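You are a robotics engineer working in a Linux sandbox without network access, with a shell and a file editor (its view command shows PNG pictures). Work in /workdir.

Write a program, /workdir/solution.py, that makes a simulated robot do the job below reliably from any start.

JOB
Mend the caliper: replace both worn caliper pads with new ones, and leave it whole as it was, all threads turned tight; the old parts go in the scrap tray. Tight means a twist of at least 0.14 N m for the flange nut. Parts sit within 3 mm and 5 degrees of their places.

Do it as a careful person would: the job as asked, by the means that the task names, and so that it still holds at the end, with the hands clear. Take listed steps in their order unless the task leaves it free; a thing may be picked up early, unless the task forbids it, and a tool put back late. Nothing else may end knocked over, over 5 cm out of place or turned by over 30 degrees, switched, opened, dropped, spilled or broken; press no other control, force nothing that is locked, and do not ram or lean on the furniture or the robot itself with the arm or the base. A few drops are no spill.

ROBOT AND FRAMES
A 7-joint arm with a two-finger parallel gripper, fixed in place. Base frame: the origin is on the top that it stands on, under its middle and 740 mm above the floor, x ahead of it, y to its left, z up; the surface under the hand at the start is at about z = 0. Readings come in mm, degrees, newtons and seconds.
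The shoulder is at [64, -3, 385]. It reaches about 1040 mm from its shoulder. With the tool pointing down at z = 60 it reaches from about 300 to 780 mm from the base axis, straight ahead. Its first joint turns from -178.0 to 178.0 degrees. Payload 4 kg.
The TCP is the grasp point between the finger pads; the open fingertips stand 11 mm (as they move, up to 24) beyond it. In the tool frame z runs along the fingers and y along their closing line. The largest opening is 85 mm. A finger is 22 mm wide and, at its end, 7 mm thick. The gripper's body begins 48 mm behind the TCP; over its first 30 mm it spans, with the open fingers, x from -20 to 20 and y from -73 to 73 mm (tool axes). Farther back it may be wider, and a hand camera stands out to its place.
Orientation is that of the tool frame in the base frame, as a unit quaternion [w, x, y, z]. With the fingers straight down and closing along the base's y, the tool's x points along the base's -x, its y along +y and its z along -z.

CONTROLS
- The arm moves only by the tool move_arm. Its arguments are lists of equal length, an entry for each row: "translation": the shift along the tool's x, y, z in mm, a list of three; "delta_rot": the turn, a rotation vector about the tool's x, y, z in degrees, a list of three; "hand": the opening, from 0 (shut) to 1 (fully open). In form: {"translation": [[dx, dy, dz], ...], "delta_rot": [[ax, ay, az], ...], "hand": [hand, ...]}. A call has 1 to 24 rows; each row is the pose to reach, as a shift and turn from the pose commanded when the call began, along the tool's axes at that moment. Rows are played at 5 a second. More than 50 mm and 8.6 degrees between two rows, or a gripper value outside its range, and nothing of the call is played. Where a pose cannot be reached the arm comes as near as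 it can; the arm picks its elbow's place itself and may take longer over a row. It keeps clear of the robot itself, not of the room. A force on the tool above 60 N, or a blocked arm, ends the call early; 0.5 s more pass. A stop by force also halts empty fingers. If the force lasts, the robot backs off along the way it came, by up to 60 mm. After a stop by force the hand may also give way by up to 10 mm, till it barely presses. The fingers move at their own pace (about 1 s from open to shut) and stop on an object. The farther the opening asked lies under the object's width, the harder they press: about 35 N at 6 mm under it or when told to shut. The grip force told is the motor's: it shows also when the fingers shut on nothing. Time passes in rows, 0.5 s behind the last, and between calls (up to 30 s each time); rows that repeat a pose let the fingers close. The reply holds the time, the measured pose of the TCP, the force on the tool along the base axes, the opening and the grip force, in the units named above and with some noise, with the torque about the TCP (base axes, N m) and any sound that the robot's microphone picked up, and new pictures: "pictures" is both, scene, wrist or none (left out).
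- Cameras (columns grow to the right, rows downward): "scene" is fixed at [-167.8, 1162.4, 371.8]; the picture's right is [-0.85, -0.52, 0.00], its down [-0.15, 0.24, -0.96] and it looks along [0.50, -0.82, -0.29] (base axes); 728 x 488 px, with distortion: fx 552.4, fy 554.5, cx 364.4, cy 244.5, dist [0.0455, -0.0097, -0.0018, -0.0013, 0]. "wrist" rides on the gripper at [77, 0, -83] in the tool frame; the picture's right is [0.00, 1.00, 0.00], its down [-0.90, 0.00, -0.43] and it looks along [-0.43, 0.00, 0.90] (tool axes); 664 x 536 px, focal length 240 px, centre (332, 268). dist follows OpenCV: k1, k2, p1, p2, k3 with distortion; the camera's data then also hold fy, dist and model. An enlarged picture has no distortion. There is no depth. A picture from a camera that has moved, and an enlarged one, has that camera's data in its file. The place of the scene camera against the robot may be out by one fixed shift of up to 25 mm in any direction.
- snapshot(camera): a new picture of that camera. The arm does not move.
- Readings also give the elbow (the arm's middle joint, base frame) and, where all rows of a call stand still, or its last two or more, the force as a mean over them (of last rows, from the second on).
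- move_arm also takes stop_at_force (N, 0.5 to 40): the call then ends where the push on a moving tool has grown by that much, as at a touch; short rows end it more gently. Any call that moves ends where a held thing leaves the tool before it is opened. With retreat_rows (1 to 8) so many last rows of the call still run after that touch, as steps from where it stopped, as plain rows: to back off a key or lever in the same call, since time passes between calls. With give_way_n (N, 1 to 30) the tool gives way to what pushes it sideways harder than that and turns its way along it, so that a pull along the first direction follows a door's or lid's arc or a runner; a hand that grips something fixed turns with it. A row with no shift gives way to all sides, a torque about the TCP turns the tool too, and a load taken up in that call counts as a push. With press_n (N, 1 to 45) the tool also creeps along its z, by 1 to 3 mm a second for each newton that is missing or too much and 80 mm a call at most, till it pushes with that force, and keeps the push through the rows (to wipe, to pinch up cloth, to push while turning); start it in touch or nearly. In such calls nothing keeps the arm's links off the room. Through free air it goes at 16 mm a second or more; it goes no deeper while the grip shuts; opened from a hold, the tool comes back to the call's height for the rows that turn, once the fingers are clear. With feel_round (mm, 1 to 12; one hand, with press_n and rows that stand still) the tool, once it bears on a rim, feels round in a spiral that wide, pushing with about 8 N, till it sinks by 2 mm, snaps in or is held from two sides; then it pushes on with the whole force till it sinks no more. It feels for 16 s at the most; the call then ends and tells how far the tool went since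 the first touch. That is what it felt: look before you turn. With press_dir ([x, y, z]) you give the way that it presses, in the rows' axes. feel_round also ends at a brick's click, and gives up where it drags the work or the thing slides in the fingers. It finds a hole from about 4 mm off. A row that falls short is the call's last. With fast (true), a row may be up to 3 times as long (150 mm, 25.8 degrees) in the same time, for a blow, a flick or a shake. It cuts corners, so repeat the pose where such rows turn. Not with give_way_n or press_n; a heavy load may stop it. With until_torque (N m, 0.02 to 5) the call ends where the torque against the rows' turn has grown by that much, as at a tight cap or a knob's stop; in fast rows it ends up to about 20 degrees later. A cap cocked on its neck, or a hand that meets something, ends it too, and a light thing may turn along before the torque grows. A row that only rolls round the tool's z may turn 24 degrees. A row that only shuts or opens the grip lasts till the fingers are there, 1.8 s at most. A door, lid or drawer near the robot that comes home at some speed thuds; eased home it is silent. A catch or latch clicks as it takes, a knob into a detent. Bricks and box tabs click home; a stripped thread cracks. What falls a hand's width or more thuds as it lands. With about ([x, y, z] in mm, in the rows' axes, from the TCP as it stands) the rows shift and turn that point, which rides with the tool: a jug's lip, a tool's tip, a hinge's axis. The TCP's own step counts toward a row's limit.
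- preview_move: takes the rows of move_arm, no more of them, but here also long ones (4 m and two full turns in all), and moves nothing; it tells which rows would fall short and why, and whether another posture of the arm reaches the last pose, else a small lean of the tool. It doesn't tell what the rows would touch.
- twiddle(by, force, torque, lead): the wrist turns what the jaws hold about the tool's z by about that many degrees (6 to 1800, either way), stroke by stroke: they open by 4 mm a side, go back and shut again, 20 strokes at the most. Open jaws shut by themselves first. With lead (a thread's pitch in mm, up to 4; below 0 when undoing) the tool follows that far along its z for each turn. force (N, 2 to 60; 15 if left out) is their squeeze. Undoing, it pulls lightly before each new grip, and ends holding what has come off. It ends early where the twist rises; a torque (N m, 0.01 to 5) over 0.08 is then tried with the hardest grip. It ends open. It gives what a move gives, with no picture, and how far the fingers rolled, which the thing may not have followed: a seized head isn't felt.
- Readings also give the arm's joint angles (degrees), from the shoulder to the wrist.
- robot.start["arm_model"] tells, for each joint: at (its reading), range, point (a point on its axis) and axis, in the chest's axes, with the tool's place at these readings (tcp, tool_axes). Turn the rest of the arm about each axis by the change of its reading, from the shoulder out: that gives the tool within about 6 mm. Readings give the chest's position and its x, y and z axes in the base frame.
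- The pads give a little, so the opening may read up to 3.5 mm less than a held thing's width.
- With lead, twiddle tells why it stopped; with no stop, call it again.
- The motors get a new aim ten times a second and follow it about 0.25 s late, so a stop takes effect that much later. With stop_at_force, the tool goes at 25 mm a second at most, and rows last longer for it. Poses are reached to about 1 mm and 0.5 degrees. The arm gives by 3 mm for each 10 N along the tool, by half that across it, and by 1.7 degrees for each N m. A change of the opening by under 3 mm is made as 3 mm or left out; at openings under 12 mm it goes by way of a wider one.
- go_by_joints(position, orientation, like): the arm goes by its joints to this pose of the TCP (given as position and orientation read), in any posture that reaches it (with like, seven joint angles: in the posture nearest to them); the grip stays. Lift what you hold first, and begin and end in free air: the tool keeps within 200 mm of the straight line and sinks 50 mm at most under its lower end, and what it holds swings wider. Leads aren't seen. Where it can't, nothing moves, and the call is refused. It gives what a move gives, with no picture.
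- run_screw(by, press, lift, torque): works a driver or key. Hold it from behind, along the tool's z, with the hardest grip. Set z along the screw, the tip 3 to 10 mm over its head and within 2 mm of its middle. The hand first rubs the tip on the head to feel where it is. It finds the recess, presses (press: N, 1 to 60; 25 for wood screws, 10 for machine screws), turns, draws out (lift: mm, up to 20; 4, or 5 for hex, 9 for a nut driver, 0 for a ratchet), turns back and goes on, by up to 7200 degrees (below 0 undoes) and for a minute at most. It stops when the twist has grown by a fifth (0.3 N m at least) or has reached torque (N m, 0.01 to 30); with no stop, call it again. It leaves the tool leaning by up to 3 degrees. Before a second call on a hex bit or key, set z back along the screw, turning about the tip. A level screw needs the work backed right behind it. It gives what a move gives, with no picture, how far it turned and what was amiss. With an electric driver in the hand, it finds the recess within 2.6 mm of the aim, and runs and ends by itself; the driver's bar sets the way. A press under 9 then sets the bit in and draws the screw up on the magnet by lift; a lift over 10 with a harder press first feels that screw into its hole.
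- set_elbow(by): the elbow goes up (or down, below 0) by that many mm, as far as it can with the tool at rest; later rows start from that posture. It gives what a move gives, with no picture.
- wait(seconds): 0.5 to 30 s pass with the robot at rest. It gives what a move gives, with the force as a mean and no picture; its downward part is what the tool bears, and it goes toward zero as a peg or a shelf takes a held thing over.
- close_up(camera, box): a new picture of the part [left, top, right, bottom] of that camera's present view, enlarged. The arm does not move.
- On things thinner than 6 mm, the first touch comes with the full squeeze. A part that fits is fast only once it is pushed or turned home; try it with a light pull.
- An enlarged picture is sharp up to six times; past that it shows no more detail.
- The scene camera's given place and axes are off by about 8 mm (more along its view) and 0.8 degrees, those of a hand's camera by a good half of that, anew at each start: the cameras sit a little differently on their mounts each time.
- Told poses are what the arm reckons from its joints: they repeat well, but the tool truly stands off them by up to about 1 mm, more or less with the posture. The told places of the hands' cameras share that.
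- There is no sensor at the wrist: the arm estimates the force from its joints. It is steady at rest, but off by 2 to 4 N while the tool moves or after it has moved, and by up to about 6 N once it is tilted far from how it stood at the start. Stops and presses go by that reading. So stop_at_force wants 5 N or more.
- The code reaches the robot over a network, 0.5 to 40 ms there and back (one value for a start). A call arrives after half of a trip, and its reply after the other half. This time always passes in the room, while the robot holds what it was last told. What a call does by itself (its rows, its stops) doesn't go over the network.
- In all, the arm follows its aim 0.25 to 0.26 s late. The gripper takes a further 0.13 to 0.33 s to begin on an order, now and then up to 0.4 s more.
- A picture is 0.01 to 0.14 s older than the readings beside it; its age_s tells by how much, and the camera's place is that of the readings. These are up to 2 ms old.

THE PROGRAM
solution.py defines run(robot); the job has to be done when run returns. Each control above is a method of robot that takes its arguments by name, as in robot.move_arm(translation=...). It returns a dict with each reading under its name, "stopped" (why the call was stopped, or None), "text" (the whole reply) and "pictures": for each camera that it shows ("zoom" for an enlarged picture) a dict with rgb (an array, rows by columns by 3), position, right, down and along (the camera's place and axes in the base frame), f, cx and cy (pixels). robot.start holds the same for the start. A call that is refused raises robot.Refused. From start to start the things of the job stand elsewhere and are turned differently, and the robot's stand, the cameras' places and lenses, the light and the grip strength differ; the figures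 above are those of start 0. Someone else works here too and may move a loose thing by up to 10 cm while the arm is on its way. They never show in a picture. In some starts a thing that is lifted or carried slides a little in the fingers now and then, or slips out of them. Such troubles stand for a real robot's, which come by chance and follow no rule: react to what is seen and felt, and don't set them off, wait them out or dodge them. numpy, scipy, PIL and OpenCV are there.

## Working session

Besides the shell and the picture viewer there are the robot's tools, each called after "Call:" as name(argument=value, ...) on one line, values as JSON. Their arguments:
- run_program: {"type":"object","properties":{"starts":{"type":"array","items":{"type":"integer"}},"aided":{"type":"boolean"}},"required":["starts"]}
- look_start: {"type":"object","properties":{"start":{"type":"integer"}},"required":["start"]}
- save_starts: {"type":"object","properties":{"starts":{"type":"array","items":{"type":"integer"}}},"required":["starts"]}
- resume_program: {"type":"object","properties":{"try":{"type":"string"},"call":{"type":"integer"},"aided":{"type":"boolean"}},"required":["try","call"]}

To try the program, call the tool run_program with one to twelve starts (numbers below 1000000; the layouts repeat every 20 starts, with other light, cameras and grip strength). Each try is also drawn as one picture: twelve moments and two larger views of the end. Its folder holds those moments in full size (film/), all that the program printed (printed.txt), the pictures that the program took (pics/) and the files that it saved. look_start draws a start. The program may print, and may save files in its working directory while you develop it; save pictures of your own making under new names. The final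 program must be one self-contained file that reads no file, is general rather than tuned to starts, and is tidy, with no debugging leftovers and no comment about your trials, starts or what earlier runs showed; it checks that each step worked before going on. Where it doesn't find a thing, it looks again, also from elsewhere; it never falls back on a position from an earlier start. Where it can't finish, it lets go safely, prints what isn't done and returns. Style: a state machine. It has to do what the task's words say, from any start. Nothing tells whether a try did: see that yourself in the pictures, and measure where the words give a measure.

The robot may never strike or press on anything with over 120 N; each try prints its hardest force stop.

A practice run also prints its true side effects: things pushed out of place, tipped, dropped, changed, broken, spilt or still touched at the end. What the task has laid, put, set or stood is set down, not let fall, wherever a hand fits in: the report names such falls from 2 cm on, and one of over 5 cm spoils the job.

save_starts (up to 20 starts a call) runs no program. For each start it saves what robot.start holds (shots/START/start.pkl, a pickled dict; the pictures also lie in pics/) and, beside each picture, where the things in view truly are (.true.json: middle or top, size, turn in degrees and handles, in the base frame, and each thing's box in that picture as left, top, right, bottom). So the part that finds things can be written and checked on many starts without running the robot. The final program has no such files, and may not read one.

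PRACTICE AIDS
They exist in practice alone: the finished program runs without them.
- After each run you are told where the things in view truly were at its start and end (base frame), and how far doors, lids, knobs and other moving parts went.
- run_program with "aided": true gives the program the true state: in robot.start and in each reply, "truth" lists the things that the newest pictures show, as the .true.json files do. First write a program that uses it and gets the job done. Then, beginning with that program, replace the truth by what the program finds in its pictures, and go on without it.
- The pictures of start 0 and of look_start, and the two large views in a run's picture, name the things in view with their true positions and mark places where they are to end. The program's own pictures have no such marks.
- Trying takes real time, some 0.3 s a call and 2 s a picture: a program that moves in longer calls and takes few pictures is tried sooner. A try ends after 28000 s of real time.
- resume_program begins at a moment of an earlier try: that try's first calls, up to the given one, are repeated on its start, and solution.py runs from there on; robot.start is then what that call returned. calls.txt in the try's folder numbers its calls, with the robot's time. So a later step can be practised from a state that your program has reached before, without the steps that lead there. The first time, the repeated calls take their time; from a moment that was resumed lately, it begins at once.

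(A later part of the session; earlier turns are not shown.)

```bash
cd /workdir; cat src/b_robot.py; sed -n 1,260p src/c_job.py
```

```text
# ------------------------------------------------------------------------------------------------------ the robot

FLIP = np.diag([-1.0, 1.0, -1.0, 1.0])
FULL_OPENING, ROWS_PER_CALL, STROKE = 85.0, 24, 239.0
TRAVEL_LEVEL, SWING_DIP = 140.0, 50.0


def bearing(place):
    return np.degrees(np.arctan2(place[1, 3], place[0, 3] - 60))


def wrist_angle(hand):
    """About where the arm's last joint stands when the hand has this pose."""
    return wrap(yaw_of(hand) + 180 - bearing(hand))


def strain(hand):
    """How awkward a pose is for the arm: by the turn of its wrist, and by a hand that leans away from it."""
    return abs(wrist_angle(hand)) + 400 * max(hand[:2, 2] @ hand[:2, 3] / norm(hand[:2, 3]), 0)


def lookout(point, height, wrist, aside=50.0):
    """A pose of the hand for looking down at a point, with the TCP so far aside that the camera is over it."""
    place = pose((*point[:2], height))
    return place @ pose(yaw=wrist - 180 + bearing(place)) @ pose((aside, 0, 0))


class Arm:
    """Moves the hand. Every move is reckoned from where the hand is measured to be."""

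    def __init__(self, robot):
        self.robot, self.reading, self.opening = robot, robot.start, FULL_OPENING
        model = robot.start['arm_model']
        shoulder, elbow, wrist = np.array(model['point'])[[1, 3, 5]]
        self.shoulder, self.hand_length = shoulder + robot.start['chest position'], norm(wrist - model['tcp'])
        self.length = norm(elbow - shoulder) + norm(wrist - elbow)

    @property
    def hand(self):
        tool = pose(self.reading['position'])
        tool[:3, :3] = Rotation.from_quat(np.roll(self.reading['orientation'], -1)).as_matrix()
        return tool @ FLIP

    @property
    def gap(self):
        return self.reading['finger_gap']

    def holds(self, width):
        return self.reading['gripper_force'] > 5 and abs(self.gap - width) < 4

    def call(self, control, **arguments):
        """Works a control of the robot, and tells whether a touch that was asked for ended it."""
        try:
            self.reading = getattr(self.robot, control)(**arguments)
        except self.robot.Refused as refusal:
            raise Trouble(f'a move was refused: {refusal}')
        stopped = self.reading['stopped']
        if stopped and 'as much as was asked' not in stopped:
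            raise Trouble(stopped)
        return bool(stopped)

    def _play(self, steps, openings, **options):
        """Plays rows that are given in the hand's frame."""
        steps = FLIP @ np.array(steps) @ FLIP
        self.opening = openings[-1]
        return self.call('move_arm', translation=steps[:, :3, 3].tolist(),
                         delta_rot=Rotation.from_matrix(steps[:, :3, :3]).as_rotvec(degrees=True).tolist(),
                         hand=[opening / FULL_OPENING for opening in openings], **options)

    def _path(self, waypoints, step):
        """Poses in short steps through the waypoints, turning the way round that the wrist can go."""
        def unwound(place, wrist):
            yaw, pitch, roll = Rotation.from_matrix(place[:3, :3]).as_euler('ZYX', degrees=True)
            return np.array([*place[:3, 3], yaw + 360 * round((wrist - 180 + bearing(place) - yaw) / 360), pitch, roll])

        rows = [unwound(self.hand, self.reading['joint angles'][-1])]
        for waypoint in waypoints:
            start, end = rows[-1], unwound(waypoint, 0)
            count = int(max(norm((end - start)[:3]) / step, np.abs(end - start)[3:].sum() / 7.5)) + 1
            rows += list(np.linspace(start, end, count + 1)[1:])
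        return [pose(row[:3], *row[3:]) for row in rows[1:] + rows[-1:]]

    def go(self, *waypoints, opening=None, step=40, **options):
        """Moves through the waypoints, and tells whether a touch ended the move."""
        path, opening = self._path(waypoints, step), self.opening if opening is None else opening
        for first in range(0, len(path), ROWS_PER_CALL):
            steps = [inv(self.hand) @ place for place in path[first:first + ROWS_PER_CALL]]
            if self._play(steps, [opening] * len(steps), **options):
                return True
        if not options and (apart(self.hand, path[-1]) > 8 or lean(self.hand, path[-1]) > 4):
            raise Trouble('the arm fell short of a pose')
        return False

    def travel(self, target, load=(), opening=None):
        """Goes up, across and down, with the fingers and a load over everything. Midway it may change its posture."""
        points = np.vstack([[(0, 0, -25)], *load])
        level = TRAVEL_LEVEL - min((points @ place[2, :3]).min() for place in (self.hand, target, np.eye(4)))
        if self.hand[2, 3] < level - 5:
            self.go(raised(self.hand, level - self.hand[2, 3]))
        self.raise_elbow()
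        above, flipped = raised(target, max(level - target[2, 3], 0)), abs(self.reading['joint angles'][4]) > 110
        leaning, far = max(lean(self.hand), lean(target)) > 10, norm((target - self.hand)[:2, 3]) > 20
        if abs(wrist_angle(target) - wrist_angle(self.hand)) > 60 or (far if leaning else flipped):
            midway = (self.hand + above)[:3, 3] / 2 + (0, 0, SWING_DIP)
            clear_of_post = np.interp(bearing(pose(midway)), (45, 65), (380, 500))
            midway[:2] *= np.clip(norm(midway[:2]), clear_of_post, 600) / norm(midway[:2])
            self.go(raised(self.hand, SWING_DIP) if flipped else pose(midway, yaw_of(self.hand)))
            self.swing(pose(midway, yaw_of(target)))
        self.go(above, target, opening=opening)

    def raise_elbow(self):
        """Brings the elbow back up when turning the wrist has swung it aside."""
        if abs(self.reading['joint angles'][2]) > 30 and lean(self.hand) < 10:
            self.call('set_elbow', by=250)

    def swing(self, target):
        """Goes by the joints to a pose in free air, with the wrist unflipped and the elbow away from the post."""
        tool = target @ FLIP
        orientation = np.roll(Rotation.from_matrix(tool[:3, :3]).as_quat(), 1)
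        self.call('go_by_joints', position=tool[:3, 3].tolist(), orientation=orientation.tolist(),
                  like=[float(bearing(target)) - 10, 30, -15, 100, 0, 55, float(wrist_angle(target))])

    def round_post(self):
        """Brings a hand that is far round to the left forward at arm's length, so that the elbow clears the post."""
        if bearing(self.hand) > 72:
            outward = self.hand
            outward[:2, 3] *= 600 / norm(outward[:2, 3])
            self.go(outward, pose(yaw=62 - bearing(outward)) @ outward)

    def reaches(self, target):
        """Whether the arm can hold the hand at a pose, and lift it from there."""
        x, y, z = (apply(target, (0, 0, self.hand_length)) - self.shoulder) / self.length
        return norm((x, y, max(z, 0))) > 0.36 and norm((x, y, z)) < 0.98

    def lower(self, target, depth=0.0, beyond=0.0):
        """Comes straight down on a pose whose last stretch leads into something; tells how far above it that ended."""
        for height in (12, 4):
            above = raised(target, depth + height)
            if self.hand[2, 3] > above[2, 3] - 2 and self.go(above, step=10, stop_at_force=15):
                return self.hand[2, 3] - target[2, 3]
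        last = np.inf
        while self.go(raised(target, -beyond), step=2.5, stop_at_force=8):
            short = self.hand[2, 3] - target[2, 3]
            if short < 2 or short > last - 1:
                break
            last = short
        return self.hand[2, 3] - target[2, 3]

    def pull(self, height):
        """Lifts slowly, and tells whether what is held came along freely."""
        target = raised(self.hand, height)
        return any(not self.go(target, step=4, stop_at_force=12) for _ in range(2))

    def set_fingers(self, opening):
        self._play([np.eye(4)] * 2, [opening] * 2)

    def screw(self, angle, dwell=0.0):
        """Turns a held nut down its thread (up, below 0), and keeps up the twist for some seconds."""
        self._play([pose((0, 0, -angle / 360 * THREAD_PITCH), -angle)] * 2, [0, 0])
        if dwell:
            self.call('wait', seconds=dwell)

    def stroke(self, way, opening):
        """Takes a nut, turns it along its thread (1 tightens, -1 undoes), lets go and turns back."""
        angles = np.linspace(0, way * STROKE, 11)
        forth = [pose((0, 0, -angle / 360 * THREAD_PITCH), -angle) for angle in (*angles, angles[-1])]
        back = [forth[-1] @ pose(yaw=angle) for angle in (*angles, angles[-1])]
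        self._play(forth + back, [0] * len(forth) + [opening] * len(back))


class Eye:
    """Takes pictures with the hand camera."""

    def __init__(self, arm):
        self.arm, self.first = arm, arm.robot.snapshot(camera='wrist')['pictures']['wrist']
        self.told, self.mount = inv(arm.hand) @ camera_pose(self.first), np.eye(4)
        self.size = np.array(self.first['rgb'].shape[1::-1])
        width, height = self.size
        grey_palm = self.first['rgb'][height - 36:height - 6, width // 2 - 60:width // 2 + 60].mean(axis=(0, 1))
        self.white = grey_palm / grey_palm.mean()

    def view(self, picture):
        hand = camera_pose(picture) @ inv(self.told)
        hand[:3, 3] = self.arm.hand[:3, 3]
        return View(picture, hand @ self.told @ self.mount, self.white, hand, self.arm.gap)

    def whole(self):
        return self.view(self.arm.robot.snapshot(camera='wrist')['pictures']['wrist'])

    def look(self, points, margin=12):
        """An enlarged view of some points and their surroundings."""
        local = apply(inv(self.arm.hand @ self.told @ self.mount), points)
        local = np.vstack([local + (side * margin, side * margin, 0) for side in (-1, 1)])
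        pixels = local[:, :2] / local[:, 2:].clip(1) * self.first['f'] + (self.first['cx'], self.first['cy'])
        low, high = pixels.min(axis=0).clip(0, self.size), pixels.max(axis=0).clip(0, self.size)
        half = self.size * max(*(high - low) / self.size, 1 / 6) / 2
        middle = ((low + high) / 2).clip(half, self.size - half)
        box = np.round([*(middle - half), *(middle + half)]).astype(int).tolist()
        return self.view(self.arm.robot.close_up(camera='wrist', box=box)['pictures']['zoom'])


# ------------------------------------------------------------------------------------------------------ the parts

class Grip(NamedTuple):
    place: np.ndarray  # of the hand, in the part's frame
    width: float
    opening: float  # of the fingers on their way to the part
    effort: float  # grips with less are tried first


def grip_at(tips, width, yaw, pitch=0.0, roll=0.0, play=13.0, effort=0.0):
    """A grip with the middle of the fingertips at a point of the part."""
    return Grip(pose(tips, yaw, pitch, roll) @ pose((0, 0, tip_depth(width))), width, width + play, effort)


class Seat(NamedTuple):
    place: np.ndarray
    slack: tuple = LEVEL  # how freely a part sits there
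    depth: float = 0.0  # how far it goes in or over something on its way there
    tilt: np.ndarray = np.eye(4)  # its pose from there when it is let go
    effort: float = 0.0  # seats with less are tried first

    @property
    def entry(self):
        return self.place @ self.tilt

    def turned(self, angle):
        """The same seat for a part that is turned about its own z."""
        return self._replace(place=self.place @ pose(yaw=angle), tilt=pose(yaw=-angle) @ self.tilt @ pose(yaw=angle))


def grounded(shape, place, floor):
    return raised(place, floor - apply(place, shape.corners)[:, 2].min())


def levelled(shape, place, rank=0):
    """The pose of a shape turned about its middle till one of its six sides is up: with rank 0, the uppermost."""
    sides = sorted((way * axis for axis in place[:3, :3].T for way in (-1, 1)), key=itemgetter(2), reverse=True)
    turn = pose(apply(place, shape.middle))
    turn[:3, :3] = Rotation.align_vectors([(0, 0, 1)], [sides[rank]])[0].as_matrix()
    return turn @ pose(-turn[:3, 3]) @ place


def retainer_on(caliper):
    return [(RETAINER, raised(caliper, RETAINER_Z))]


def clearance(points, things):
    return min(shape.distance(apply(inv(place), points)).min() for shape, place in things)


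def resting(shape, spot=(0, 0), yaw=0, pitch=0, floor=0):
    """The pose of a shape with its middle over a spot and its lowest corner on a floor."""
    return grounded(shape, pose((*spot, 0), yaw, pitch) @ pose(-shape.middle), floor)


def floor_seat(shape, spot, yaw=0, pitch=0, tilt=0, floor=0):
    """A seat on a floor, where a part is set down on one edge with a tilt and tips flat."""
    place = resting(shape, spot, yaw, pitch, floor)
    entry = grounded(shape, place @ pose(pitch=tilt), floor)
    return Seat(place, tilt=inv(place) @ entry, effort=15 * (abs(tilt) + abs(pitch)))


# Seats, in the caliper's frame.
STUDS = [Seat(pose((0, s * STUD_Y, NUT_Z + THREAD_TRAVEL)), THREADED, 6) for s in (-1, 1)]
SLOTS = [Seat(pose((s * SLOT_X, 0, SLOT_Z), 90 + 90 * s), SEATED, 46) for s in (-1, 1)]
BRIDGE = Seat(pose((0, 0, RETAINER_Z)), SEATED, 23)
NUT_PARKS = [floor_seat(NUT, (112, y)) for y in (-100, -150, -200, -250)]
NUT_PARKS += [floor_seat(NUT, (112, y), yaw, pitch, tilt) for pitch, tilt in ((0, 45), (105, 0))
              for yaw in (0, 90, 180, 270) for y in (-150, -200, -250)]
RETAINER_PARKS = [floor_seat(RETAINER, spot, tilt=tilt) for tilt in (0, 38, -38)
                  for spot in ((120, 21), (120, -270), (-88, 0))]
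WORN_PARKS, NEW_PARKS = ([floor_seat(pad, (112, y), 90 * side, 90 * side, -tilt * side) for tilt in (0, 40)
                          for y in (-240, -280, -320) for side in (1, -1)] for pad in (WORN_PAD, NEW_PAD))
SET_DOWN_SPOTS = [(112, -280, 0), (112, -180, 0), (120, 20, 0), (-190, 60, 0)]
# These are in the tray's frame, turned so that x points toward the caliper: on its floor, or on the other pad.
TRAY_SEATS = [floor_seat(WORN_PAD, (x, 0), 90 - 90 * side, 90 * side, -tilt * side, floor)._replace(slack=slack)
              for floor, slack in ((TRAY_FLOOR, LEVEL), (TRAY_FLOOR + 10, LOOSE))
              for tilt in (21, 36, 51) for x in (-38, 34, 42) for side in (1, -1)]


class Kind(NamedTuple):
    name: str
    shape: Shape
    period: int  # the turn about z that leaves it as it was
    lookalikes: tuple  # turns about z that change its looks only a little
    fallen: float  # the pitch at which it lies after a fall
    seats: list
    parks: list
    grips: list
    reach: float = 4  # how far its edges are sought from where they should be
    held_slack: tuple = GRIPPED


FLAT_GRIPS = [grip_at((0, 0, 2.6), NUT_FLATS, yaw) for yaw in range(30, 360, 60)]
CORNER_GRIPS = [grip_at((0, 0, 2.6), NUT_FLATS + 2, yaw, effort=250) for yaw in range(0, 360, 15) if yaw % 60 != 30]
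FLANGE_GRIPS = [grip_at(apply(pose((0, 0, 0.8), yaw, pitch), (0, 0, -3)), NUT_FLANGE, yaw, pitch, play=9, effort=300)
                for yaw in range(0, 360, 60) for pitch in (68, -68, 105, -105, 142, -142)]
BAR_GRIPS = [grip_at((0, 29 * side, 1.5), RETAINER_WIDTH, -90 * side) for side in (1, -1)]
BAR_GRIPS += [grip_at((0, y, height), RETAINER_WIDTH, yaw, play=play, effort=effort + 4 * abs(y))
              for y in (0, -29, 29, -44, 44) for yaw in (-90, 90)
              for height, play, effort in ((1.5, 13, 400), (3.5, 7, 700))]
BAR_GRIPS += [grip_at((0, y, 3.5), RETAINER_WIDTH, yaw, pitch, effort=800 + 4 * abs(y))
              for y in (0, -29, 29, -55, 55) for yaw in (-90, 90) for pitch in (35, -35)]
BAR_GRIPS += [grip_at((4 * side, y, 4), RETAINER_THICKNESS, yaw, roll=side * yaw, play=play, effort=effort + 4 * abs(y))
              for y in (0, -29, 29) for yaw in (-90, 90) for side in (1, -1) for play, effort in ((14, 900), (9, 1200))]
FACE_GRIPS = [grip_at((0, 0, 48.7), PAD_THICKNESS, yaw) for yaw in (-90, 90)]
EDGE_GRIPS = [grip_at((depth * side, 0, height), TAB_WIDTH, 90 - 90 * side, -42, effort=effort) for side in (1, -1)
              for depth, height, effort in ((8.2, 54.9, 200), (3.8, 54.9, 500), (-5.6, 53.5, 800))]
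BODY_GRIPS = [grip_at((depth * side, y * end, 22), PAD_HEIGHT, yaw, roll=-side * yaw, play=play, effort=effort)
              for side in (1, -1) for end in (1, -1) for yaw in (-90, 90)
              for depth, y, play, effort in ((3, 29, 10, 500), (1, 29, 6, 700), (2, 48, 9, 1000))]
NUTS = Kind('flange nut', NUT, 60, (0, 20, 40), 0, STUDS, NUT_PARKS, FLAT_GRIPS + CORNER_GRIPS + FLANGE_GRIPS,
            reach=2, held_slack=PINCHED)
RETAINERS = Kind('pad retainer', RETAINER, 180, (0,), 0, [BRIDGE], RETAINER_PARKS, BAR_GRIPS, 8)
WORN_PADS = Kind('worn pad', WORN_PAD, 360, (0, 180), 90, SLOTS, WORN_PARKS, EDGE_GRIPS + BODY_GRIPS)
NEW_PADS = Kind('new pad', NEW_PAD, 360, (0, 180), 90, SLOTS, NEW_PARKS, FACE_GRIPS + EDGE_GRIPS + BODY_GRIPS)
TRAYS = Kind('scrap tray', TRAY, 180, (0, 90), 0, [], [], [], 8)


class Thread(Enum):
    JAMMED = auto()
    FREE = auto()
    CAUGHT = auto()
    SNUG = auto()
    TIGHT = auto()


class Part:
    """A loose thing, with where it was last seen and how freely it sits there."""

    def __init__(self, kind):
        self.kind, self.shape, self.place, self.slack = kind, kind.shape, None, LEVEL
        self.thread = Thread.CAUGHT  # for a nut on a stud
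        self.failures = []  # the yaws of the hand at which the fingers failed to get hold of it

    @property
    def corners(self):
        return apply(self.place, self.shape.corners)

    @property
    def middle(self):
        return apply(self.place, self.shape.middle)


# -------------------------------------------------------------------------------------------------------- the job

SURE, CERTAIN = 0.3, 0.45  # agreements of a fit
HOVER = 55.0  # the height from which a part is measured before it is gripped
PRISED = 1.3  # how far a seated nut has to force the jaws apart
MOST_STEPS, MOST_TROUBLES = 80, 25


class State(Enum):
    FIND_CALIPER = auto()
    CALIBRATE = auto()
    SURVEY = auto()
    CHOOSE = auto()
    UNDO_NUT = auto()
    PARK = auto()
    SCRAP = auto()
    INSTALL = auto()
    RUN_DOWN_NUT = auto()
    SEAT_NUT = auto()
    TIGHTEN_NUT = auto()
    INSPECT = auto()
    SET_DOWN = auto()
    RECOVER = auto()
    GIVE_UP = auto()
    DONE = auto()


class Job:
    """The state machine. Each state is the method of its name, which returns the next state or raises Trouble."""

    def __init__(self, robot):
        self.arm = Arm(robot)
        self.eye = Eye(self.arm)
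        self.caliper, self.calibrated = None, False
        self.tray, self.retainer, self.stands = Part(TRAYS), Part(RETAINERS), []
        self.nuts, self.worn, self.new = ([Part(kind), Part(kind)] for kind in (NUTS, WORN_PADS, NEW_PADS))
        self.part = None  # the one being worked on
        self.grip = self.in_hand = None  # how it is held, and its pose in the hand's frame
        self.steps = self.troubles = 0

    def run(self):
        state = State.FIND_CALIPER
        while state is not State.DONE:
            try:
                state = getattr(self, state.name.lower())()
            except Trouble as trouble:
                print(f'{state.name}: {trouble}')
                self.troubles += 1
                if self.troubles >= MOST_TROUBLES:
                    state = State.GIVE_UP
                else:
                    state = State.SET_DOWN if self.grip and isinstance(trouble, NoWay) else State.RECOVER

    # What is where

    @property
    def board(self):
        return self.caliper[2, 3]

    def others(self, part):
        """The other parts whose places are known."""
        parts = (self.tray, self.retainer, *self.nuts, *self.worn, *self.new)
        return [other for other in parts if other is not part and other.place is not None]

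    def things(self, without=None):
        """The shapes and poses of everything that is known."""
        return [(CALIPER, self.caliper)] + self.stands + [(part.shape, part.place) for part in self.others(without)]

    def held(self, part):
        return part is self.part and self.grip is not None

    def seated(self, part, seat):
        """Whether a part is in a seat of the caliper. A nut is at any height on its stud."""
        offset = inv(self.caliper @ seat.place) @ part.place
        aside, height, turn = norm(offset[:2, 3]), offset[2, 3], wrap(yaw_of(offset), part.kind.period)
        if part.kind is NUTS:
            home = aside < 5 and -THREAD_TRAVEL - 3 < height < 5
        else:
            home = aside < 4 and abs(height) < 2.5 and abs(turn) < 5
        return home and lean(offset) < 6 and not self.held(part)

    def fitted(self, part):
        return any(self.seated(part, seat) for seat in part.kind.seats)

    def free_seats(self, part):
        return [seat for seat in part.kind.seats if not any(self.seated(other, seat) for other in self.others(part))]

    def on_caliper(self, part):
        return self.held(part) or (np.abs(apply(inv(self.caliper), part.middle)[:2]) < (60, 100)).all()

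    def scrapped(self, pad):
        return not self.held(pad) and (np.abs(apply(inv(self.tray.place), pad.corners)) < (88, 93, 45)).all()

    def room(self, points, part):
        """By how much some points keep clear of everything but one part."""
        return clearance(points, self.things(part) + [(BOARD, self.caliper), (LEAFLET, self.caliper)])

    def possible(self, part, place):
        """Whether a part could have a pose: on top of something, and with nothing else there."""
        points = apply(place, part.shape.skin)
        twins = [other for other in self.others(part) if other.kind is part.kind and apart(place, other.place) < 12]
        borne = clearance(points, self.things(part) + [(BOARD, self.caliper)]) < BOARD_TOP + 1
        return borne and not twins and self.room(points, part) > -6

    def landed(self, part, place):
        """A pose of a part, brought down on the tray's floor, the board or the bench."""
        middle, floor = apply(place, part.shape.middle), self.board
        if BOARD.distance(apply(inv(self.caliper), [middle]) * (1, 1, 0)) > 0.1:
            floor -= BOARD_TOP
        elif self.tray in self.others(part) and (np.abs(apply(inv(self.tray.place), middle)[:2]) < 85).all():
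            floor += TRAY_FLOOR
        return grounded(part.shape, place, floor)

    def thread_left(self, nut):
```

```bash
cd /workdir; sed -n 260,750p src/c_job.py
```

```text
    def thread_left(self, nut):
        """How far a nut on a stud stands above the retainer."""
        return apply(inv(self.caliper), nut.place[:3, 3])[2] - NUT_Z

    # Looking

    def measure(self, part, guess, slack, anew=False):
        """Fits a part to an enlarged view, near a guess or from a rough one: the agreement, its pose and the slack."""
        view = self.eye.look(apply(guess, part.shape.corners))
        if slack is THREADED:
            caliper = self.caliper_in(view)
            stud = min((caliper @ seat.place for seat in STUDS), key=lambda place: apart(place, guess))
            guess = pose((*stud[:2, 3], guess[2, 3]), yaw_of(guess))
        guesses = [guess @ pose(yaw=turn) for turn in (part.kind.lookalikes if anew or part.kind is NUTS else (0,))]
        if slack is LEVEL:
            guesses = [self.landed(part, guess) for guess in guesses]
        reach = 8 if anew and slack in (LEVEL, LOOSE) else part.kind.reach
        return *best_fit(part.shape, guesses, [view], slack, reach, self.things(part)), slack

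    def caliper_in(self, view):
        """The caliper as seen from the present posture of the arm, which is what counts for a close fit."""
        return fit(CALIPER, self.caliper, [view], CLAMPED, 4, self.things()[1:])

    def sight(self, part):
        """Measures a part near where it was, and tells whether it is there."""
        if part.place is None:
            return False
        score, place, slack = self.measure(part, part.place, part.slack)
        if score > SURE:
            part.place, part.slack = place, slack
        return score > SURE

    def search(self, part):
        """Measures a part at the likely places in view: upright, in its free seats, fallen, and on the caliper."""
        view, kind, others = self.eye.whole(), part.kind, self.things(part)

        def in_view(place):
            return self.possible(part, place) and view.shows(apply(place, kind.shape.skin), others).mean() > 0.3

        def by_outline(pitch, floor, slack):
            postures = [resting(kind.shape, (0, 0), yaw, pitch, floor) for yaw in range(0, kind.period, 4)]
            for place in islice(filter(in_view, likely_places(view, kind.shape, postures, self.caliper)), 3):
                yield self.measure(part, place, slack, anew=True)

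        yield from by_outline(0, 0, LEVEL)
        if part.place is not None:
            for seat in self.free_seats(part):
                yield self.measure(part, self.caliper @ seat.place, seat.slack, anew=True)
            for floor in (0, RETAINER_Z):
                yield from by_outline(kind.fallen, floor, LOOSE)

    def sightings(self, part):
        """Searches from above where a part was, and then from above the whole board."""
        near = [] if part.place is None else [lookout(part.middle, 240, *how) for how in ((20, 120), (110,), (-70,))]
        board = [lookout(apply(self.caliper, (0, y, 0)), height, wrist)
                 for y, height, wrist in ((0, 380, 110), (-200, 300, 20), (180, 300, 20), (0, 300, -70))]
        for hand in filter(self.arm.reaches, near + board):
            self.travel(hand, FULL_OPENING)
            if part.place is not None:
                yield self.measure(part, part.place, part.slack)
            yield from self.search(part)

    def locate(self, part):
        """Finds a part where it was, or else goes on looking till it is certain or there is nowhere left to look."""
        if self.sight(part):
            return
        best = (SURE, None, None)
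        for sighting in self.sightings(part):
            best = max(best, sighting, key=itemgetter(0))
            if best[0] > CERTAIN:
                break
        if best[1] is None:
            raise Trouble(f'the {part.kind.name} is nowhere to be seen')
        astray = part.place is not None and part is not self.tray
        _, part.place, part.slack = best
        if astray and not self.fitted(part):
            self.study(part)

    def study(self, part):
        """Finds from three sides how a part lies, leans or perches, and tells whether it is near where it was."""
        spot, others, views = np.array([*part.middle[:2], 55]), self.things(part), []
        within_reach = spot * np.clip(norm(spot), 330, 690) / norm(spot)
        for wrist in (-110, 10, 130):
            self.travel(lookout(within_reach, 220, wrist, -20), FULL_OPENING)
            views.append(self.eye.look([spot], 110))
        likely = likely_poses(views, part.shape, spot, others + [(BOARD, self.caliper), (LEAFLET, self.caliper)])
        guesses = [place for place in likely if self.possible(part, place)][:24] + [part.place]
        guesses += [self.landed(part, levelled(part.shape, place, rank))
                    for place in (guesses[0], part.place) for rank in range(6)]
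        score, place = best_fit(part.shape, guesses, views, LOOSE, min(2 * part.kind.reach, 8), others)
        if score < SURE or not self.possible(part, place):
            return False
        part.place, lying = place, self.landed(part, levelled(part.shape, place))
        part.slack = part.kind.seats[0].slack if self.fitted(part) else SEATED
        if part.shape.travel(place, lying) < 2:
            part.place, part.slack = lying, LEVEL
        return True

    def measure_held(self):
        """Measures how the part sits in the fingers, and tells how far it has slid there."""
        part, hand = self.part, self.arm.hand
        if not self.arm.holds(self.grip.width):
            raise Trouble(f'the {part.kind.name} has left the fingers')
        view = self.eye.look(apply(hand @ self.in_hand, part.shape.corners))
        pivot, expected = view.hand @ pose((0, 0, -15)), view.hand @ self.in_hand
        best = (SURE, expected)
        slips = [pose(pitch=droop) for droop in (0, 20, -20, 40, -40)]
        slips += [pose((way * shift, 0, 0)) for shift in range(15, 100, 15) for way in (1, -1)]
        for slip in slips:
            guesses = [raised(pivot @ slip @ inv(pivot) @ expected, -drop) for drop in (0, 5, 10)]
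            best = max(best, best_fit(part.shape, guesses, [view], part.kind.held_slack, min(part.kind.reach, 4),
                                      self.things(part), pivot), key=itemgetter(0))
            if best[0] > CERTAIN or part.kind is NUTS:
                break
        part.place, self.in_hand = best[1], inv(view.hand) @ best[1]
        return part.shape.travel(expected, part.place)

    # Moving parts

    def travel(self, hand, opening=None):
        """Moves the hand over everything. The fingers go to the opening only if they are empty."""
        if self.grip:
            self.arm.travel(hand, [apply(self.in_hand, self.part.shape.corners)])
            self.part.place = self.arm.hand @ self.in_hand
        else:
            self.arm.travel(hand, opening=opening)

    def hand_fits(self, hand, grip, part):
        if lean(hand) > 55 or abs(wrist_angle(hand)) > 168 or not self.arm.reaches(hand):
            return False
        return self.room(apply(hand, np.vstack([hand_shape(grip.opening).skin, CAMERA_HOUSING.skin])), part) > -0.5

    def usable_grips(self, part):
        """The grips in which a part can be taken, each with its whole effort; or the one that it is held in."""
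        if self.grip:
            yield self.grip._replace(place=inv(self.in_hand))
            return
        for grip in part.kind.grips:
            if self.hand_fits(hand := part.place @ grip.place, grip, part):
                failures = sum(abs(wrap(yaw_of(hand) - yaw, 180)) < 20 for yaw in part.failures)
                yield grip._replace(effort=grip.effort + strain(hand) + 150 * failures)

    def plan(self, part, seats):
        """The easiest grip that suits both where the part is and one of the seats, and that seat."""
        options = [(grip.effort + seat.effort + 50 * rank + strain(turned.entry @ grip.place), grip, turned)
                   for grip in self.usable_grips(part) for rank, seat in enumerate(seats)
                   for turned in map(seat.turned, range(0, 360, part.kind.period))]
        for _, grip, seat in sorted(options, key=itemgetter(0)):
            if self.hand_fits(seat.entry @ grip.place, grip, part):
                return grip, seat
        raise NoWay(f'there is no way to take the {part.kind.name} where it is to go')

    def take(self, part, seats):
        """Picks a part up so that it can go to one of the seats."""
        for _ in range(3):
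            grip, before = self.plan(part, seats)[0], part.place
            self.travel(raised(part.place @ grip.place, HOVER), grip.opening)
            self.locate(part)
            if apart(part.place, before) < 10 and apart(self.arm.hand, raised(before @ grip.place, HOVER)) < 5:
                break
        else:
            raise Trouble(f'the {part.kind.name} is seen at a different place each time')
        grip = self.plan(part, seats)[0]
        self.arm.go(raised(part.place @ grip.place, HOVER - 10), opening=grip.opening)
        reached = self.arm.lower(part.place @ grip.place) < 2.5
        if reached:
            self.arm.set_fingers(0)
        if not self.arm.holds(grip.width):
            part.failures.append(yaw_of(self.arm.hand))
            raise Trouble(f"the fingers {'missed' if reached else 'met something above'} the {part.kind.name}")
        self.in_hand = inv(grip.place)
        if part.slack is THREADED:
            self.arm.screw(-20)  # the closing fingers may have turned the nut back into its thread
        height = 50 if part.slack is SEATED else 14
        if not self.arm.pull(height):
            self.arm.go(levelled(part.shape, part.place) @ grip.place, stop_at_force=20)  # it may be cocked
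            if not self.arm.pull(height):
                raise Trouble(f'the {part.kind.name} is stuck')
        self.grip = grip

    def put(self, part, seats):
        """Sets the held part down in one of the seats, feeling round a little if it doesn't go in."""
        seat = self.plan(part, seats)[1]
        for shift in ((0, 0), (0, 0), (0, 0), (1.2, 0), (-1.2, 0), (0, 1.2), (0, -1.2)):
            self.travel(raised(seat.entry @ inv(self.in_hand), seat.depth + 30))
            slid = self.measure_held()
            target = seat.entry @ pose((*shift, 0)) @ inv(self.in_hand)
            if slid > 12 or not self.hand_fits(target, self.grip, part):
                seat = self.plan(part, seats)[1]
                continue
            if seat.depth:
                view = self.eye.look(apply(self.caliper, CALIPER.corners), 0)
                target = self.caliper_in(view) @ inv(self.caliper) @ target
            if self.arm.lower(target, seat.depth, beyond=8) < 3:
                break
            self.arm.go(raised(self.arm.hand, seat.depth + 10), step=5)
        else:
            raise NoWay(f'the {part.kind.name} does not go down into its place')
        part.place, part.slack = seat.place, seat.slack
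        self.let_go()
        self.locate(part)

    def lay_aside(self):
        """Lowers the held part as it hangs on a free spot, and lets it go."""
        taken = np.array([other.middle for other in self.others(self.part)])
        spot = max(apply(self.caliper, SET_DOWN_SPOTS), key=lambda spot: min(*norm(taken - spot, axis=1), 80))
        self.travel(lookout(spot, 170, 0, 0))
        self.arm.lower(raised(self.arm.hand, self.board - self.part.corners[:, 2].min()), beyond=BOARD_TOP + 5)
        self.part.place, self.part.slack = self.arm.hand @ self.in_hand, LEVEL
        self.let_go()

    def let_go(self):
        self.arm.set_fingers(self.grip.opening)
        self.grip = None
        self.arm.go(raised(self.arm.hand, 20), step=10)
        self.arm.go(raised(self.arm.hand, HOVER - 20))

    def move(self, seats, frame):
        """Brings the part that is being worked on to one of some seats, which are given in a frame."""
        part, seats = self.part, [seat._replace(place=frame @ seat.place) for seat in seats]
        seats = [seat for seat in seats if seat.depth or self.room(apply(seat.place, part.shape.skin), part) > -0.5]
        if not self.grip:
            self.take(part, seats)
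        self.put(part, seats)

    # Turning nuts

    def close_in_on_nut(self, wrist):
        """Puts the open fingers round the nut on its stud, with the wrist near an angle."""
        nut = self.part

        def hand():
            hands = [nut.place @ grip.place for grip in FLAT_GRIPS]
            return min(hands, key=lambda option: abs(wrist_angle(option) - wrist))

        self.travel(raised(hand(), 40), FLAT_GRIPS[0].opening)
        self.measure_nut()
        if self.arm.lower(hand()) > 2.5:
            raise Trouble('the fingers met something above the flange nut')

    def measure_nut(self):
        nut = self.part
        if not self.sight(nut) or not self.fitted(nut):
            raise Trouble('the flange nut is not on its stud')

    def turn_nut(self, way, strokes):
        """Gives the nut some strokes, and tells how far it is seen to have gone."""
        nut = self.part
        before = self.thread_left(nut)
        for _ in range(strokes):
            self.arm.stroke(way, FLAT_GRIPS[0].opening)
        self.arm.go(raised(self.arm.hand, 40))
        nut.place = raised(nut.place, np.clip(before - way * strokes * STROKE / 360 * THREAD_PITCH,
                                              0, THREAD_TRAVEL) - before)
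        self.measure_nut()
        return way * (before - self.thread_left(nut))

    def turn_till_prised(self, step, dwell=0.0):
        """Screws the nut down in steps, and tells whether it came to resist so much that it prised the jaws apart."""
        self.close_in_on_nut(120)
        self.arm.set_fingers(0)
        if not self.arm.holds(NUT_FLATS):
            raise Trouble('the fingers missed the flange nut')
        gaps = [self.arm.gap]
        while len(gaps) <= min(240 / step, 20) and gaps[-1] < min(gaps) + PRISED:
            self.arm.screw(step, dwell * (self.arm.reading['gripper_force'] < 30))
            gaps.append(self.arm.gap)
        self.arm.set_fingers(FLAT_GRIPS[0].opening)
        self.turn_nut(1, 0)
        return gaps[-1] >= min(gaps) + PRISED

    # The states

    def find_caliper(self):
        """Looks round, well clear of the wall and of the robot's post, till several views agree on the caliper."""
        self.arm.round_post()
        for direction in (np.clip(bearing(self.arm.hand), 35, 60), 60, 10, -30):
            spot = apply(pose(yaw=direction), (450, 0, 0))
            sightings = [self.sight_caliper(lookout(spot, 390, wrist, 0)) for wrist in (135, 45, -45, -135)]
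            support = [sum(score for score, other in sightings if apart(place, other) < 35) for _, place in sightings]
            if max(support) > 0.42:
                score, self.caliper = self.sight_caliper(lookout(sightings[np.argmax(support)][1][:3, 3], 300, -135))
                if score > 0.12:
                    return State.CALIBRATE
        raise Trouble('the caliper is nowhere to be seen')

    def sight_caliper(self, hand):
        """The caliper's likeliest pose as seen from a pose of the hand, after how well it fits."""
        self.arm.travel(hand)
        guess = likeliest_caliper(self.eye.whole())
        view = self.eye.look(apply(guess, CALIPER.corners), 40)
        return best_fit(CALIPER, [guess], [view], LEVEL, 16, retainer_on(guess))

    def calibrate(self):
        """Looks at the caliper from four sides and at the fingers, to learn how the camera really sits."""
        self.balance(self.eye.look(apply(self.caliper, CALIPER.corners)))
        views, finger_views = [], []
        for wrist, height, opening in ((-135, 230, 85), (-45, 200, 50), (45, 230, 30), (135, 200, 30)):
            self.arm.travel(lookout(self.caliper[:3, 3], height, wrist), opening=opening)
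            views.append(self.eye.look(apply(self.caliper, CALIPER.corners)))
            finger_views.append(self.eye.look(apply(self.arm.hand, prism(oblong(-11, 11, -opening / 2, opening / 2),
                                                                         -25, 15)), 18))
        correction, self.caliper = calibrate(views, finger_views, self.caliper)
        if min(agreement(CALIPER, self.caliper, [view], retainer_on(self.caliper)) for view in views) < 0.2:
            raise Trouble('the views of the caliper do not agree')
        self.eye.mount, self.calibrated = self.eye.mount @ correction, True
        self.balance(views[1])
        return State.SURVEY

    def balance(self, view):
        """Takes the white balance from the caliper's grey faces."""
        points, colours = view.faces(CALIPER, self.caliper, retainer_on(self.caliper))
        if 'grey' in colours:
            rgb = view.sample(view.project(points[colours == 'grey'])) + 1
            self.eye.white = self.eye.white * np.median(rgb / rgb.mean(axis=1, keepdims=True), axis=0)

    def survey(self):
        """Finds the tray and the new pads; the other parts are where the caliper holds them."""
        self.locate(self.tray)
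        if apply(inv(self.caliper), self.tray.middle)[1] < 0:
            self.caliper = self.caliper @ pose(yaw=180)
        for pad in self.new:
            self.locate(pad)
        for part, seat in zip((self.retainer, *self.nuts, *self.worn), (BRIDGE, *STUDS, *SLOTS)):
            part.place, part.slack = self.caliper @ seat.place, seat.slack
        for nut in self.nuts:
            nut.place = raised(nut.place, -THREAD_TRAVEL)
        self.stands = [(STAND, pad.place) for pad in self.new]
        return State.CHOOSE

    def open_steps(self):
        """The steps that are still to do, in their order, each with its part."""
        pads_due = [pad for pad in self.new if not self.fitted(pad)]
        pads_due.sort(key=lambda pad: (not self.on_caliper(pad), lean(pad.place) > 20))
        retainer_due = pads_due or not self.fitted(self.retainer)
        steps = []
        for nut in filter(self.on_caliper, self.nuts):
            if retainer_due or nut.thread in (Thread.JAMMED, Thread.FREE):
                threaded = self.fitted(nut) and nut.thread is not Thread.FREE
                steps.append((State.UNDO_NUT if threaded else State.PARK, nut))
        if pads_due and self.on_caliper(self.retainer):
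            steps.append((State.PARK, self.retainer))
        steps += [(State.SCRAP, pad) for pad in self.worn if not self.scrapped(pad)]
        steps += [(State.INSTALL, pad) for pad in pads_due]
        if retainer_due:
            steps.append((State.INSTALL, self.retainer))
        for nut in self.nuts:
            if retainer_due or not self.fitted(nut):
                steps.append((State.INSTALL, nut))
            elif nut.thread is Thread.SNUG:
                steps.append((State.TIGHTEN_NUT, nut))
            elif nut.thread is not Thread.TIGHT:
                steps.append((State.RUN_DOWN_NUT if self.thread_left(nut) > 3 else State.SEAT_NUT, nut))
        return steps

    def choose(self):
        """Picks the next step; what is in the hand is dealt with first."""
        steps = [step for step in self.open_steps() if not self.grip or self.held(step[1])]
        state, self.part = steps[0] if steps else (State.INSPECT, None)
        self.steps += 1
        return state if self.steps < MOST_STEPS else State.GIVE_UP

    def undo_nut(self):
        self.close_in_on_nut(-120)
        way_left = THREAD_TRAVEL - self.thread_left(self.part)
        self.turn_nut(-1, max(int(way_left / THREAD_PITCH * 360 / STROKE), 0) + 3)
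        if self.thread_left(self.part) < THREAD_TRAVEL - 1.5:
            raise Trouble('the flange nut has not come up its thread')
        self.part.thread = Thread.FREE
        return State.CHOOSE

    def park(self):
        """Sets a part down on the board. A nut that proves to be stuck is undone further."""
        self.part.thread = Thread.CAUGHT
        self.move(self.part.kind.parks, self.caliper)
        return State.CHOOSE

    def scrap(self):
        """Lays a worn pad in the tray, nearly flat, with the hand leaning toward the caliper."""
        self.travel(lookout(self.tray.middle, 240, 20, 130))
        for part in [self.tray] + [pad for pad in self.worn if not self.on_caliper(pad)]:
            self.locate(part)
        if self.scrapped(self.part):
            return State.CHOOSE
        toward = np.degrees(np.arctan2(*(self.caliper[:3, 3] - self.tray.middle)[1::-1]))
        frame = pose(self.tray.place[:3, 3], toward + wrap(yaw_of(self.tray.place) - toward, 90))
        try:
            self.move(TRAY_SEATS, frame)
        except NoWay:
            return State.PARK
        if not self.scrapped(self.part):
            raise Trouble('the worn pad is not in the tray')
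        return State.CHOOSE

    def install(self):
        """Puts a new pad, the retainer or a nut in its seat. One that lies awkwardly is first parked."""
        try:
            self.move(self.free_seats(self.part), self.caliper)
        except NoWay:
            return State.PARK
        if not self.fitted(self.part):
            raise Trouble(f'the {self.part.kind.name} is not in its seat')
        return State.CHOOSE

    def run_down_nut(self):
        """Screws the nut down to just above the retainer, with an early look at whether the thread has caught."""
        self.close_in_on_nut(120)
        left = self.thread_left(self.part)
        strokes = 3 if left > THREAD_TRAVEL - 1.5 else max(int((left - 1) / THREAD_PITCH * 360 / STROKE), 1)
        if self.turn_nut(1, strokes) < 0.3 * strokes:
            self.part.thread = Thread.JAMMED
            raise Trouble('the flange nut does not go down its thread')
        return State.CHOOSE

    def seat_nut(self):
        if self.turn_till_prised(20):
            if self.thread_left(self.part) > 2.5:
                self.part.thread = Thread.JAMMED
                raise Trouble('the flange nut binds above the retainer')
            self.part.thread = Thread.SNUG
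        return State.CHOOSE

    def tighten_nut(self):
        """Prising the jaws apart takes 0.2 N m or more, and a weak grip is given time to draw the nut up further."""
        self.part.thread = Thread.TIGHT if self.turn_till_prised(3, dwell=10) else Thread.CAUGHT
        return State.CHOOSE

    def inspect(self):
        """Looks everything over once more and leaves the hand clear."""
        self.travel(lookout(self.tray.middle, 240, 20, 130), FULL_OPENING)
        for part in (self.tray, *self.worn):
            self.locate(part)
        self.travel(lookout(self.caliper[:3, 3], 220, 20, 10))
        for part in (self.retainer, *self.new, *self.nuts):
            self.locate(part)
        if self.open_steps():
            raise Trouble('not everything is as it should be')
        self.travel(raised(self.arm.hand, 100))
        return State.DONE

    def set_down(self):
        """Gets a part that is held badly out of the hand, so that it can be taken anew."""
        self.lay_aside()
        return State.RECOVER

    def recover(self):
        """Gets the hand clear, or the arm into an easier posture, and finds out what has become of the part."""
        if self.grip and not self.arm.holds(self.grip.width):
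            self.grip, self.part.place, self.part.slack = None, self.arm.hand @ self.in_hand, LEVEL
        if not self.grip:
            self.arm.set_fingers(min(max(self.arm.gap + 12, 20), FULL_OPENING))
        load = apply(self.in_hand, self.part.shape.corners) if self.grip else [(0, 0, -25)]
        if apply(self.arm.hand, load)[:, 2].min() < TRAVEL_LEVEL - 10:
            self.arm.go(raised(self.arm.hand, HOVER), step=10)
        else:
            with suppress(Trouble):
                self.arm.raise_elbow()
                self.arm.swing(self.arm.hand)
        if not self.calibrated:
            return State.FIND_CALIPER
        if self.retainer.place is None:
            return State.SURVEY
        if self.part and not self.grip:
            on_stud = self.part.slack is THREADED and self.sight(self.part)
            if not on_stud and not self.study(self.part):
                self.locate(self.part)
        return State.CHOOSE

    def give_up(self):
        """Sets down what is held, gets the hand clear and tells what isn't done."""
        try:
            if self.grip and self.arm.holds(self.grip.width):
                self.lay_aside()
            self.arm.set_fingers(min(self.arm.gap + 15, FULL_OPENING))
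            self.grip = None
            self.arm.go(raised(self.arm.hand, np.clip(220 - self.arm.hand[2, 3], 0, 120)), step=15)
        except Trouble as trouble:
            print(f'The hand may not be clear: {trouble}')
        if self.retainer.place is None:
            print('Not done: the whole job')
        else:
            steps = [f"{state.name.lower().replace('_', ' ')} ({part.kind.name})" for state, part in self.open_steps()]
            print('Not done:', ', '.join(steps) or 'the last inspection')
        return State.DONE


def run(robot):
    Job(robot).run()
```

```bash
cd /workdir; cat runs/062_start1026/printed.txt; echo ----; cat runs/062_start1029/printed.txt; echo ----; ls runs/062_start1026 runs/062_start1026/pics | head -150; cat dev/sheet.py; cat dev/t21.py; cat dev/wrap.py
```

```text
PARK: stopped in row 9: the held thing left the tool; the commanded pose is now the measured one
PARK: the fingers missed the flange nut
----
INSTALL: stopped in row 3: the held thing left the tool; the commanded pose is now the measured one
----
runs/062_start1026:
calls.txt
film
film.png
pics
printed.txt
solution.py

runs/062_start1026/pics:
000_scene.json
000_scene.png
000_wrist.json
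000_wrist.png
001_wrist.json
001_wrist.png
003_wrist.json
003_wrist.png
004_zoom.json
004_zoom.png
009_wrist.json
009_wrist.png
010_zoom.json
010_zoom.png
015_wrist.json
015_wrist.png
016_zoom.json
016_zoom.png
021_wrist.json
021_wrist.png
022_zoom.json
022_zoom.png
024_wrist.json
024_wrist.png
025_zoom.json
025_zoom.png
027_zoom.json
027_zoom.png
029_zoom.json
029_zoom.png
030_zoom.json
030_zoom.png
035_zoom.json
035_zoom.png
036_zoom.json
036_zoom.png
041_zoom.json
041_zoom.png
042_zoom.json
042_zoom.png
047_zoom.json
047_zoom.png
048_zoom.json
048_zoom.png
050_wrist.json
050_wrist.png
051_zoom.json
051_zoom.png
052_zoom.json
052_zoom.png
053_zoom.json
053_zoom.png
059_wrist.json
059_wrist.png
062_wrist.json
062_wrist.png
063_zoom.json
063_zoom.png
068_wrist.json
068_wrist.png
069_zoom.json
069_zoom.png
071_wrist.json
071_wrist.png
072_zoom.json
072_zoom.png
078_zoom.json
078_zoom.png
104_zoom.json
104_zoom.png
110_zoom.json
110_zoom.png
127_zoom.json
127_zoom.png
131_zoom.json
131_zoom.png
136_zoom.json
136_zoom.png
137_zoom.json
137_zoom.png
142_zoom.json
142_zoom.png
143_wrist.json
143_wrist.png
144_zoom.json
144_zoom.png
145_zoom.json
145_zoom.png
146_zoom.json
146_zoom.png
147_zoom.json
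147_zoom.png
148_zoom.json
148_zoom.png
149_zoom.json
149_zoom.png
150_zoom.json
150_zoom.png
151_zoom.json
151_zoom.png
156_zoom.json
156_zoom.png
161_zoom.json
161_zoom.png
165_zoom.json
165_zoom.png
170_zoom.json
170_zoom.png
172_zoom.json
172_zoom.png
174_zoom.json
174_zoom.png
187_zoom.json
187_zoom.png
191_zoom.json
191_zoom.png
195_zoom.json
195_zoom.png
196_zoom.json
196_zoom.png
201_zoom.json
201_zoom.png
202_wrist.json
202_wrist.png
203_zoom.json
203_zoom.png
204_zoom.json
204_zoom.png
205_zoom.json
205_zoom.png
206_zoom.json
206_zoom.png
207_zoom.json
207_zoom.png
208_zoom.json
208_zoom.png
209_zoom.json
209_zoom.png
210_zoom.json
210_zoom.png
215_zoom.json
"""sheet.py run first last [step] -> /tmp/m.png of the zooms by call number"""
import sys,glob,cv2,numpy as np,os
run=sys.argv[1]; a,b=int(sys.argv[2]),int(sys.argv[3]); step=int(sys.argv[4]) if len(sys.argv)>4 else 1
T={int(l.split()[0]):l.split()[1] for l in open(f'/workdir/runs/{run}/calls.txt')}
fs=[f for f in sorted(glob.glob(f'/workdir/runs/{run}/pics/*.png'),key=lambda f:int(os.path.basename(f).split('_')[0])) if 'zoom' in f and a<=int(os.path.basename(f).split('_')[0])<=b][::step]
ims=[]
for f in fs:
    n=int(os.path.basename(f).split('_')[0]); im=cv2.resize(cv2.imread(f),(200,161),interpolation=cv2.INTER_AREA)
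    cv2.putText(im,f'{n} {T.get(n,"")}',(3,14),0,.45,(0,255,255),1); ims.append(im)
while len(ims)%8: ims.append(np.zeros_like(ims[0]))
cv2.imwrite('/tmp/m.png',np.vstack([np.hstack(ims[i:i+8]) for i in range(0,len(ims),8)])); print(len(fs))
"""offline study on logged three-view sets; saves the scenes"""
import sys,time,re,glob,os
from pv import *
TN={'nut':'flange nut','ret':'pad retainer','new':'new caliper pad','worn':'worn caliper pad'}
def sets(run):
    L=open(f'/workdir/runs/{run}/log.txt').read().split('\n'); out=[]; seen=[]
    for i,l in enumerate(L):
        if 'STUDY' in l:
            m=re.search(r'fit (\w+) pic (\d+)',L[i-1]); e=pics(run)[int(m[2])]; p=e['fits'][-1][1]
            if not any(k==m[1] and apart(p,q)<3 for k,q in seen): out.append((m[1],int(m[2])))
            seen.append((m[1],p))
    return out
scenes=pickle.load(open('scenes.pkl','rb')) if os.path.exists('scenes.pkl') else {}
for run,n0 in [a.split(':') for a in sys.argv[1:]]:
    for kind,n in [('worn',int(n0))]:
        vs=[view(run,k) for k in (n,n+1,n+2)]; views=[v for v,e in vs]; e=vs[0][1]; f=e['fits'][-1]
        others=[(SH[a],b) for a,b in f[3]]; shape=SH[kind]; spot=apply(f[4][0],shape.middle)
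        tr=min([t for t in vs[2][1]['truth'] if t['name']==TN[kind]],key=lambda t:norm(t['centre']-spot))
        c=likely_poses(views,shape,spot,others+[(BOARD,e['caliper'])])
        s,q=best_fit(shape,[f[4][0]]+c[:24],views,LOOSE,8,others)
        first=[i for i,p in enumerate(c) if shape.travel(p,q)<15][:1]
        print(run,kind,n,round(s,2),six(inv(e['caliper'])@q),'err',(apply(q,shape.middle)-tr['centre']).round(1),round(lean(q)),tr['tilt'],first,flush=True)
        scenes[run,n]=dict(kind=kind,place=q,others=f[3],caliper=e['caliper'])


# ---- dev logging
import pickle, traceback, time
_LOG=open('log.txt','w'); _PICS=[]
import warnings; warnings.simplefilter('ignore',UserWarning)
np.set_printoptions(legacy='1.25',suppress=True,linewidth=200,precision=1)
def _six(M): return np.r_[M[:3,3],Rotation.from_matrix(M[:3,:3]).as_euler('ZYX',degrees=True)].round(1)
_J=[None]
def _log(*a): print(f"{_J[0].arm.reading['clock']:.0f}",*a,file=_LOG,flush=True)
def _rel(M): return _six(inv(_J[0].caliper)@M) if _J[0].caliper is not None else _six(M)
def _wrap(cls,name,after=None,before=None):
    f=getattr(cls,name)
    def g(self,*a,**k):
        if before: before(self,*a,**k)
        r=f(self,*a,**k)
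        if after: after(self,r,*a,**k)
        return r
    setattr(cls,name,g)
for _s in State:
    if _s not in (State.DONE,State.CHOOSE): _wrap(Job,_s.name.lower(),before=lambda self,_n=_s.name:_log('==',_n))
_bf=best_fit
_T=[[]]
_TN={id(CALIPER):'brake caliper',id(NUT):'flange nut',id(RETAINER):'pad retainer',id(NEW_PAD):'new caliper pad',id(WORN_PAD):'worn caliper pad',id(TRAY):'scrap tray'}
def _truth(shape,p):
    m=apply(p,shape.middle); t=[t for t in _T[0] if t['name']==_TN[id(shape)]]
    if not t: return ''
    t=min(t,key=lambda t:norm(t['centre']-m)); d=m-t['centre']
    return f"err {d.round(1)} tilt {t['tilt']}"+(' <<<<' if norm(d)>2.5 else '')
class _Proxy:
    def __init__(s,r): s.r=r
    def __getattr__(s,n):
        f=getattr(s.r,n)
        if n not in('close_up','snapshot'): return f
        def g(**k):
            z=f(**k); _T[0]=z.get('truth',[]); return z
        return g
_N={id(STAND):'stand',id(CALIPER):'caliper',id(NUT):'nut',id(RETAINER):'ret',id(NEW_PAD):'new',id(WORN_PAD):'worn',id(TRAY):'tray'}
def best_fit(shape,guesses,views,slack,reach,others=(),pivot=None):
    s,p=_bf(shape,guesses,views,slack,reach,others,pivot)
    _log('  fit',_N[id(shape)],'pic',views[0].n,f'{s:.2f}',*(('in hand',_six(inv(views[0].hand)@p)) if pivot is not None else (_rel(p),)),_truth(shape,p))
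    _PICS[views[0].n].setdefault('fits',[]).append((_N[id(shape)],p,s,[(_N[id(a)],b) for a,b in others],guesses,slack))
    return s,p
def _view(self,v,picture):
    v.n=len(_PICS); _PICS.append(dict(clock=self.arm.reading['clock'],jpg=cv2.imencode('.png',picture['rgb'])[1].tobytes(),f=picture['f'],cx=picture['cx'],cy=picture['cy'],camera=v.camera,hand=v.hand,gap=v.gap,white=self.white,caliper=_J[0].caliper,truth=_T[0]))
_wrap(Eye,'view',_view)
_wrap(Arm,'lower',lambda self,r,*a,**k:_log('  lower short',round(r,1),'lateral',(self.hand[:2,3]-a[0][:2,3]).round(1),'hand',_rel(self.hand),'F',self.reading['wrist_force'],'q',np.round(self.reading['joint angles']).astype(int)))
_wrap(Arm,'set_fingers',lambda self,r,o:_log('  fingers',o,self.gap,self.reading['gripper_force']))
_G=[]
_wrap(Arm,'screw',lambda self,r,*o:_G.append(self.gap))
_wrap(Job,'turn_till_prised',lambda self,r,*o,**k:(_log('  gaps',*_G),_G.clear()))
_wrap(Arm,'_play',lambda self,r,*a,**k:[_log('  SOUND',l) for l in self.reading['text'].split('\n') if 'sound' in l or 'heard' in l])
_wrap(Arm,'swing',lambda self,r,t:_log('  swung',np.round(self.reading['joint angles']).astype(int),_six(self.hand)[:4].round()),before=lambda self,t:_log('  swing from',np.round(self.reading['joint angles']).astype(int),np.round(self.reading['elbow']).astype(int)))
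_re=Arm.raise_elbow
def _re2(self):
    q=self.reading['joint angles']; h=self.hand; _re(self)
    if q!=self.reading['joint angles']: _log('  elbow',np.round(q).astype(int),np.round(self.reading['joint angles']).astype(int),round(apart(h,self.hand),1))
Arm.raise_elbow=_re2
_go=Arm.go
def _go2(self,*w,**k):
    try: return _go(self,*w,**k)
    except Trouble:
        _log('  go failed: at',_six(self.hand),'aim',[_six(x) for x in w],self.reading['joint angles'],self.reading['text'][:200].replace('\n',' ')); raise
Arm.go=_go2
_wrap(Job,'study',lambda self,r,p:_log('  STUDY',r,_rel(p.place),'LEVEL' if p.slack is LEVEL else 'other',_truth(p.shape,p.place)))
_wrap(Job,'plan',lambda self,r,p,s:_log('  plan','HELD' if self.grip else '',_six(r[0].place@pose((0,0,-tip_depth(r[0].width)))),r[0].opening,'seat',_rel(r[1].place)[:2],round(lean(r[1].tilt))))
_wrap(Job,'caliper_in',lambda self,r,v:_log('  caliper',_rel(r)[:4]))
_wrap(Job,'calibrate',lambda self,r:_log('  mount',_six(self.eye.mount),'caliper',_six(self.caliper),'white',self.eye.white.round(2).tolist()))
_print=print
def print(*a,**k):
    _print(*a,**k)
    if 'file' not in k: _log('!!',*a)
def run(robot):
    job=Job(_Proxy(robot)); _J[0]=job
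    try:
        #HOOK
        job.run()
    except Exception: _print(traceback.format_exc()[-200:]); _log(traceback.format_exc())
    _print('clock',job.arm.reading['clock'])
    pickle.dump(_PICS,open('pics.pkl','wb'))
```

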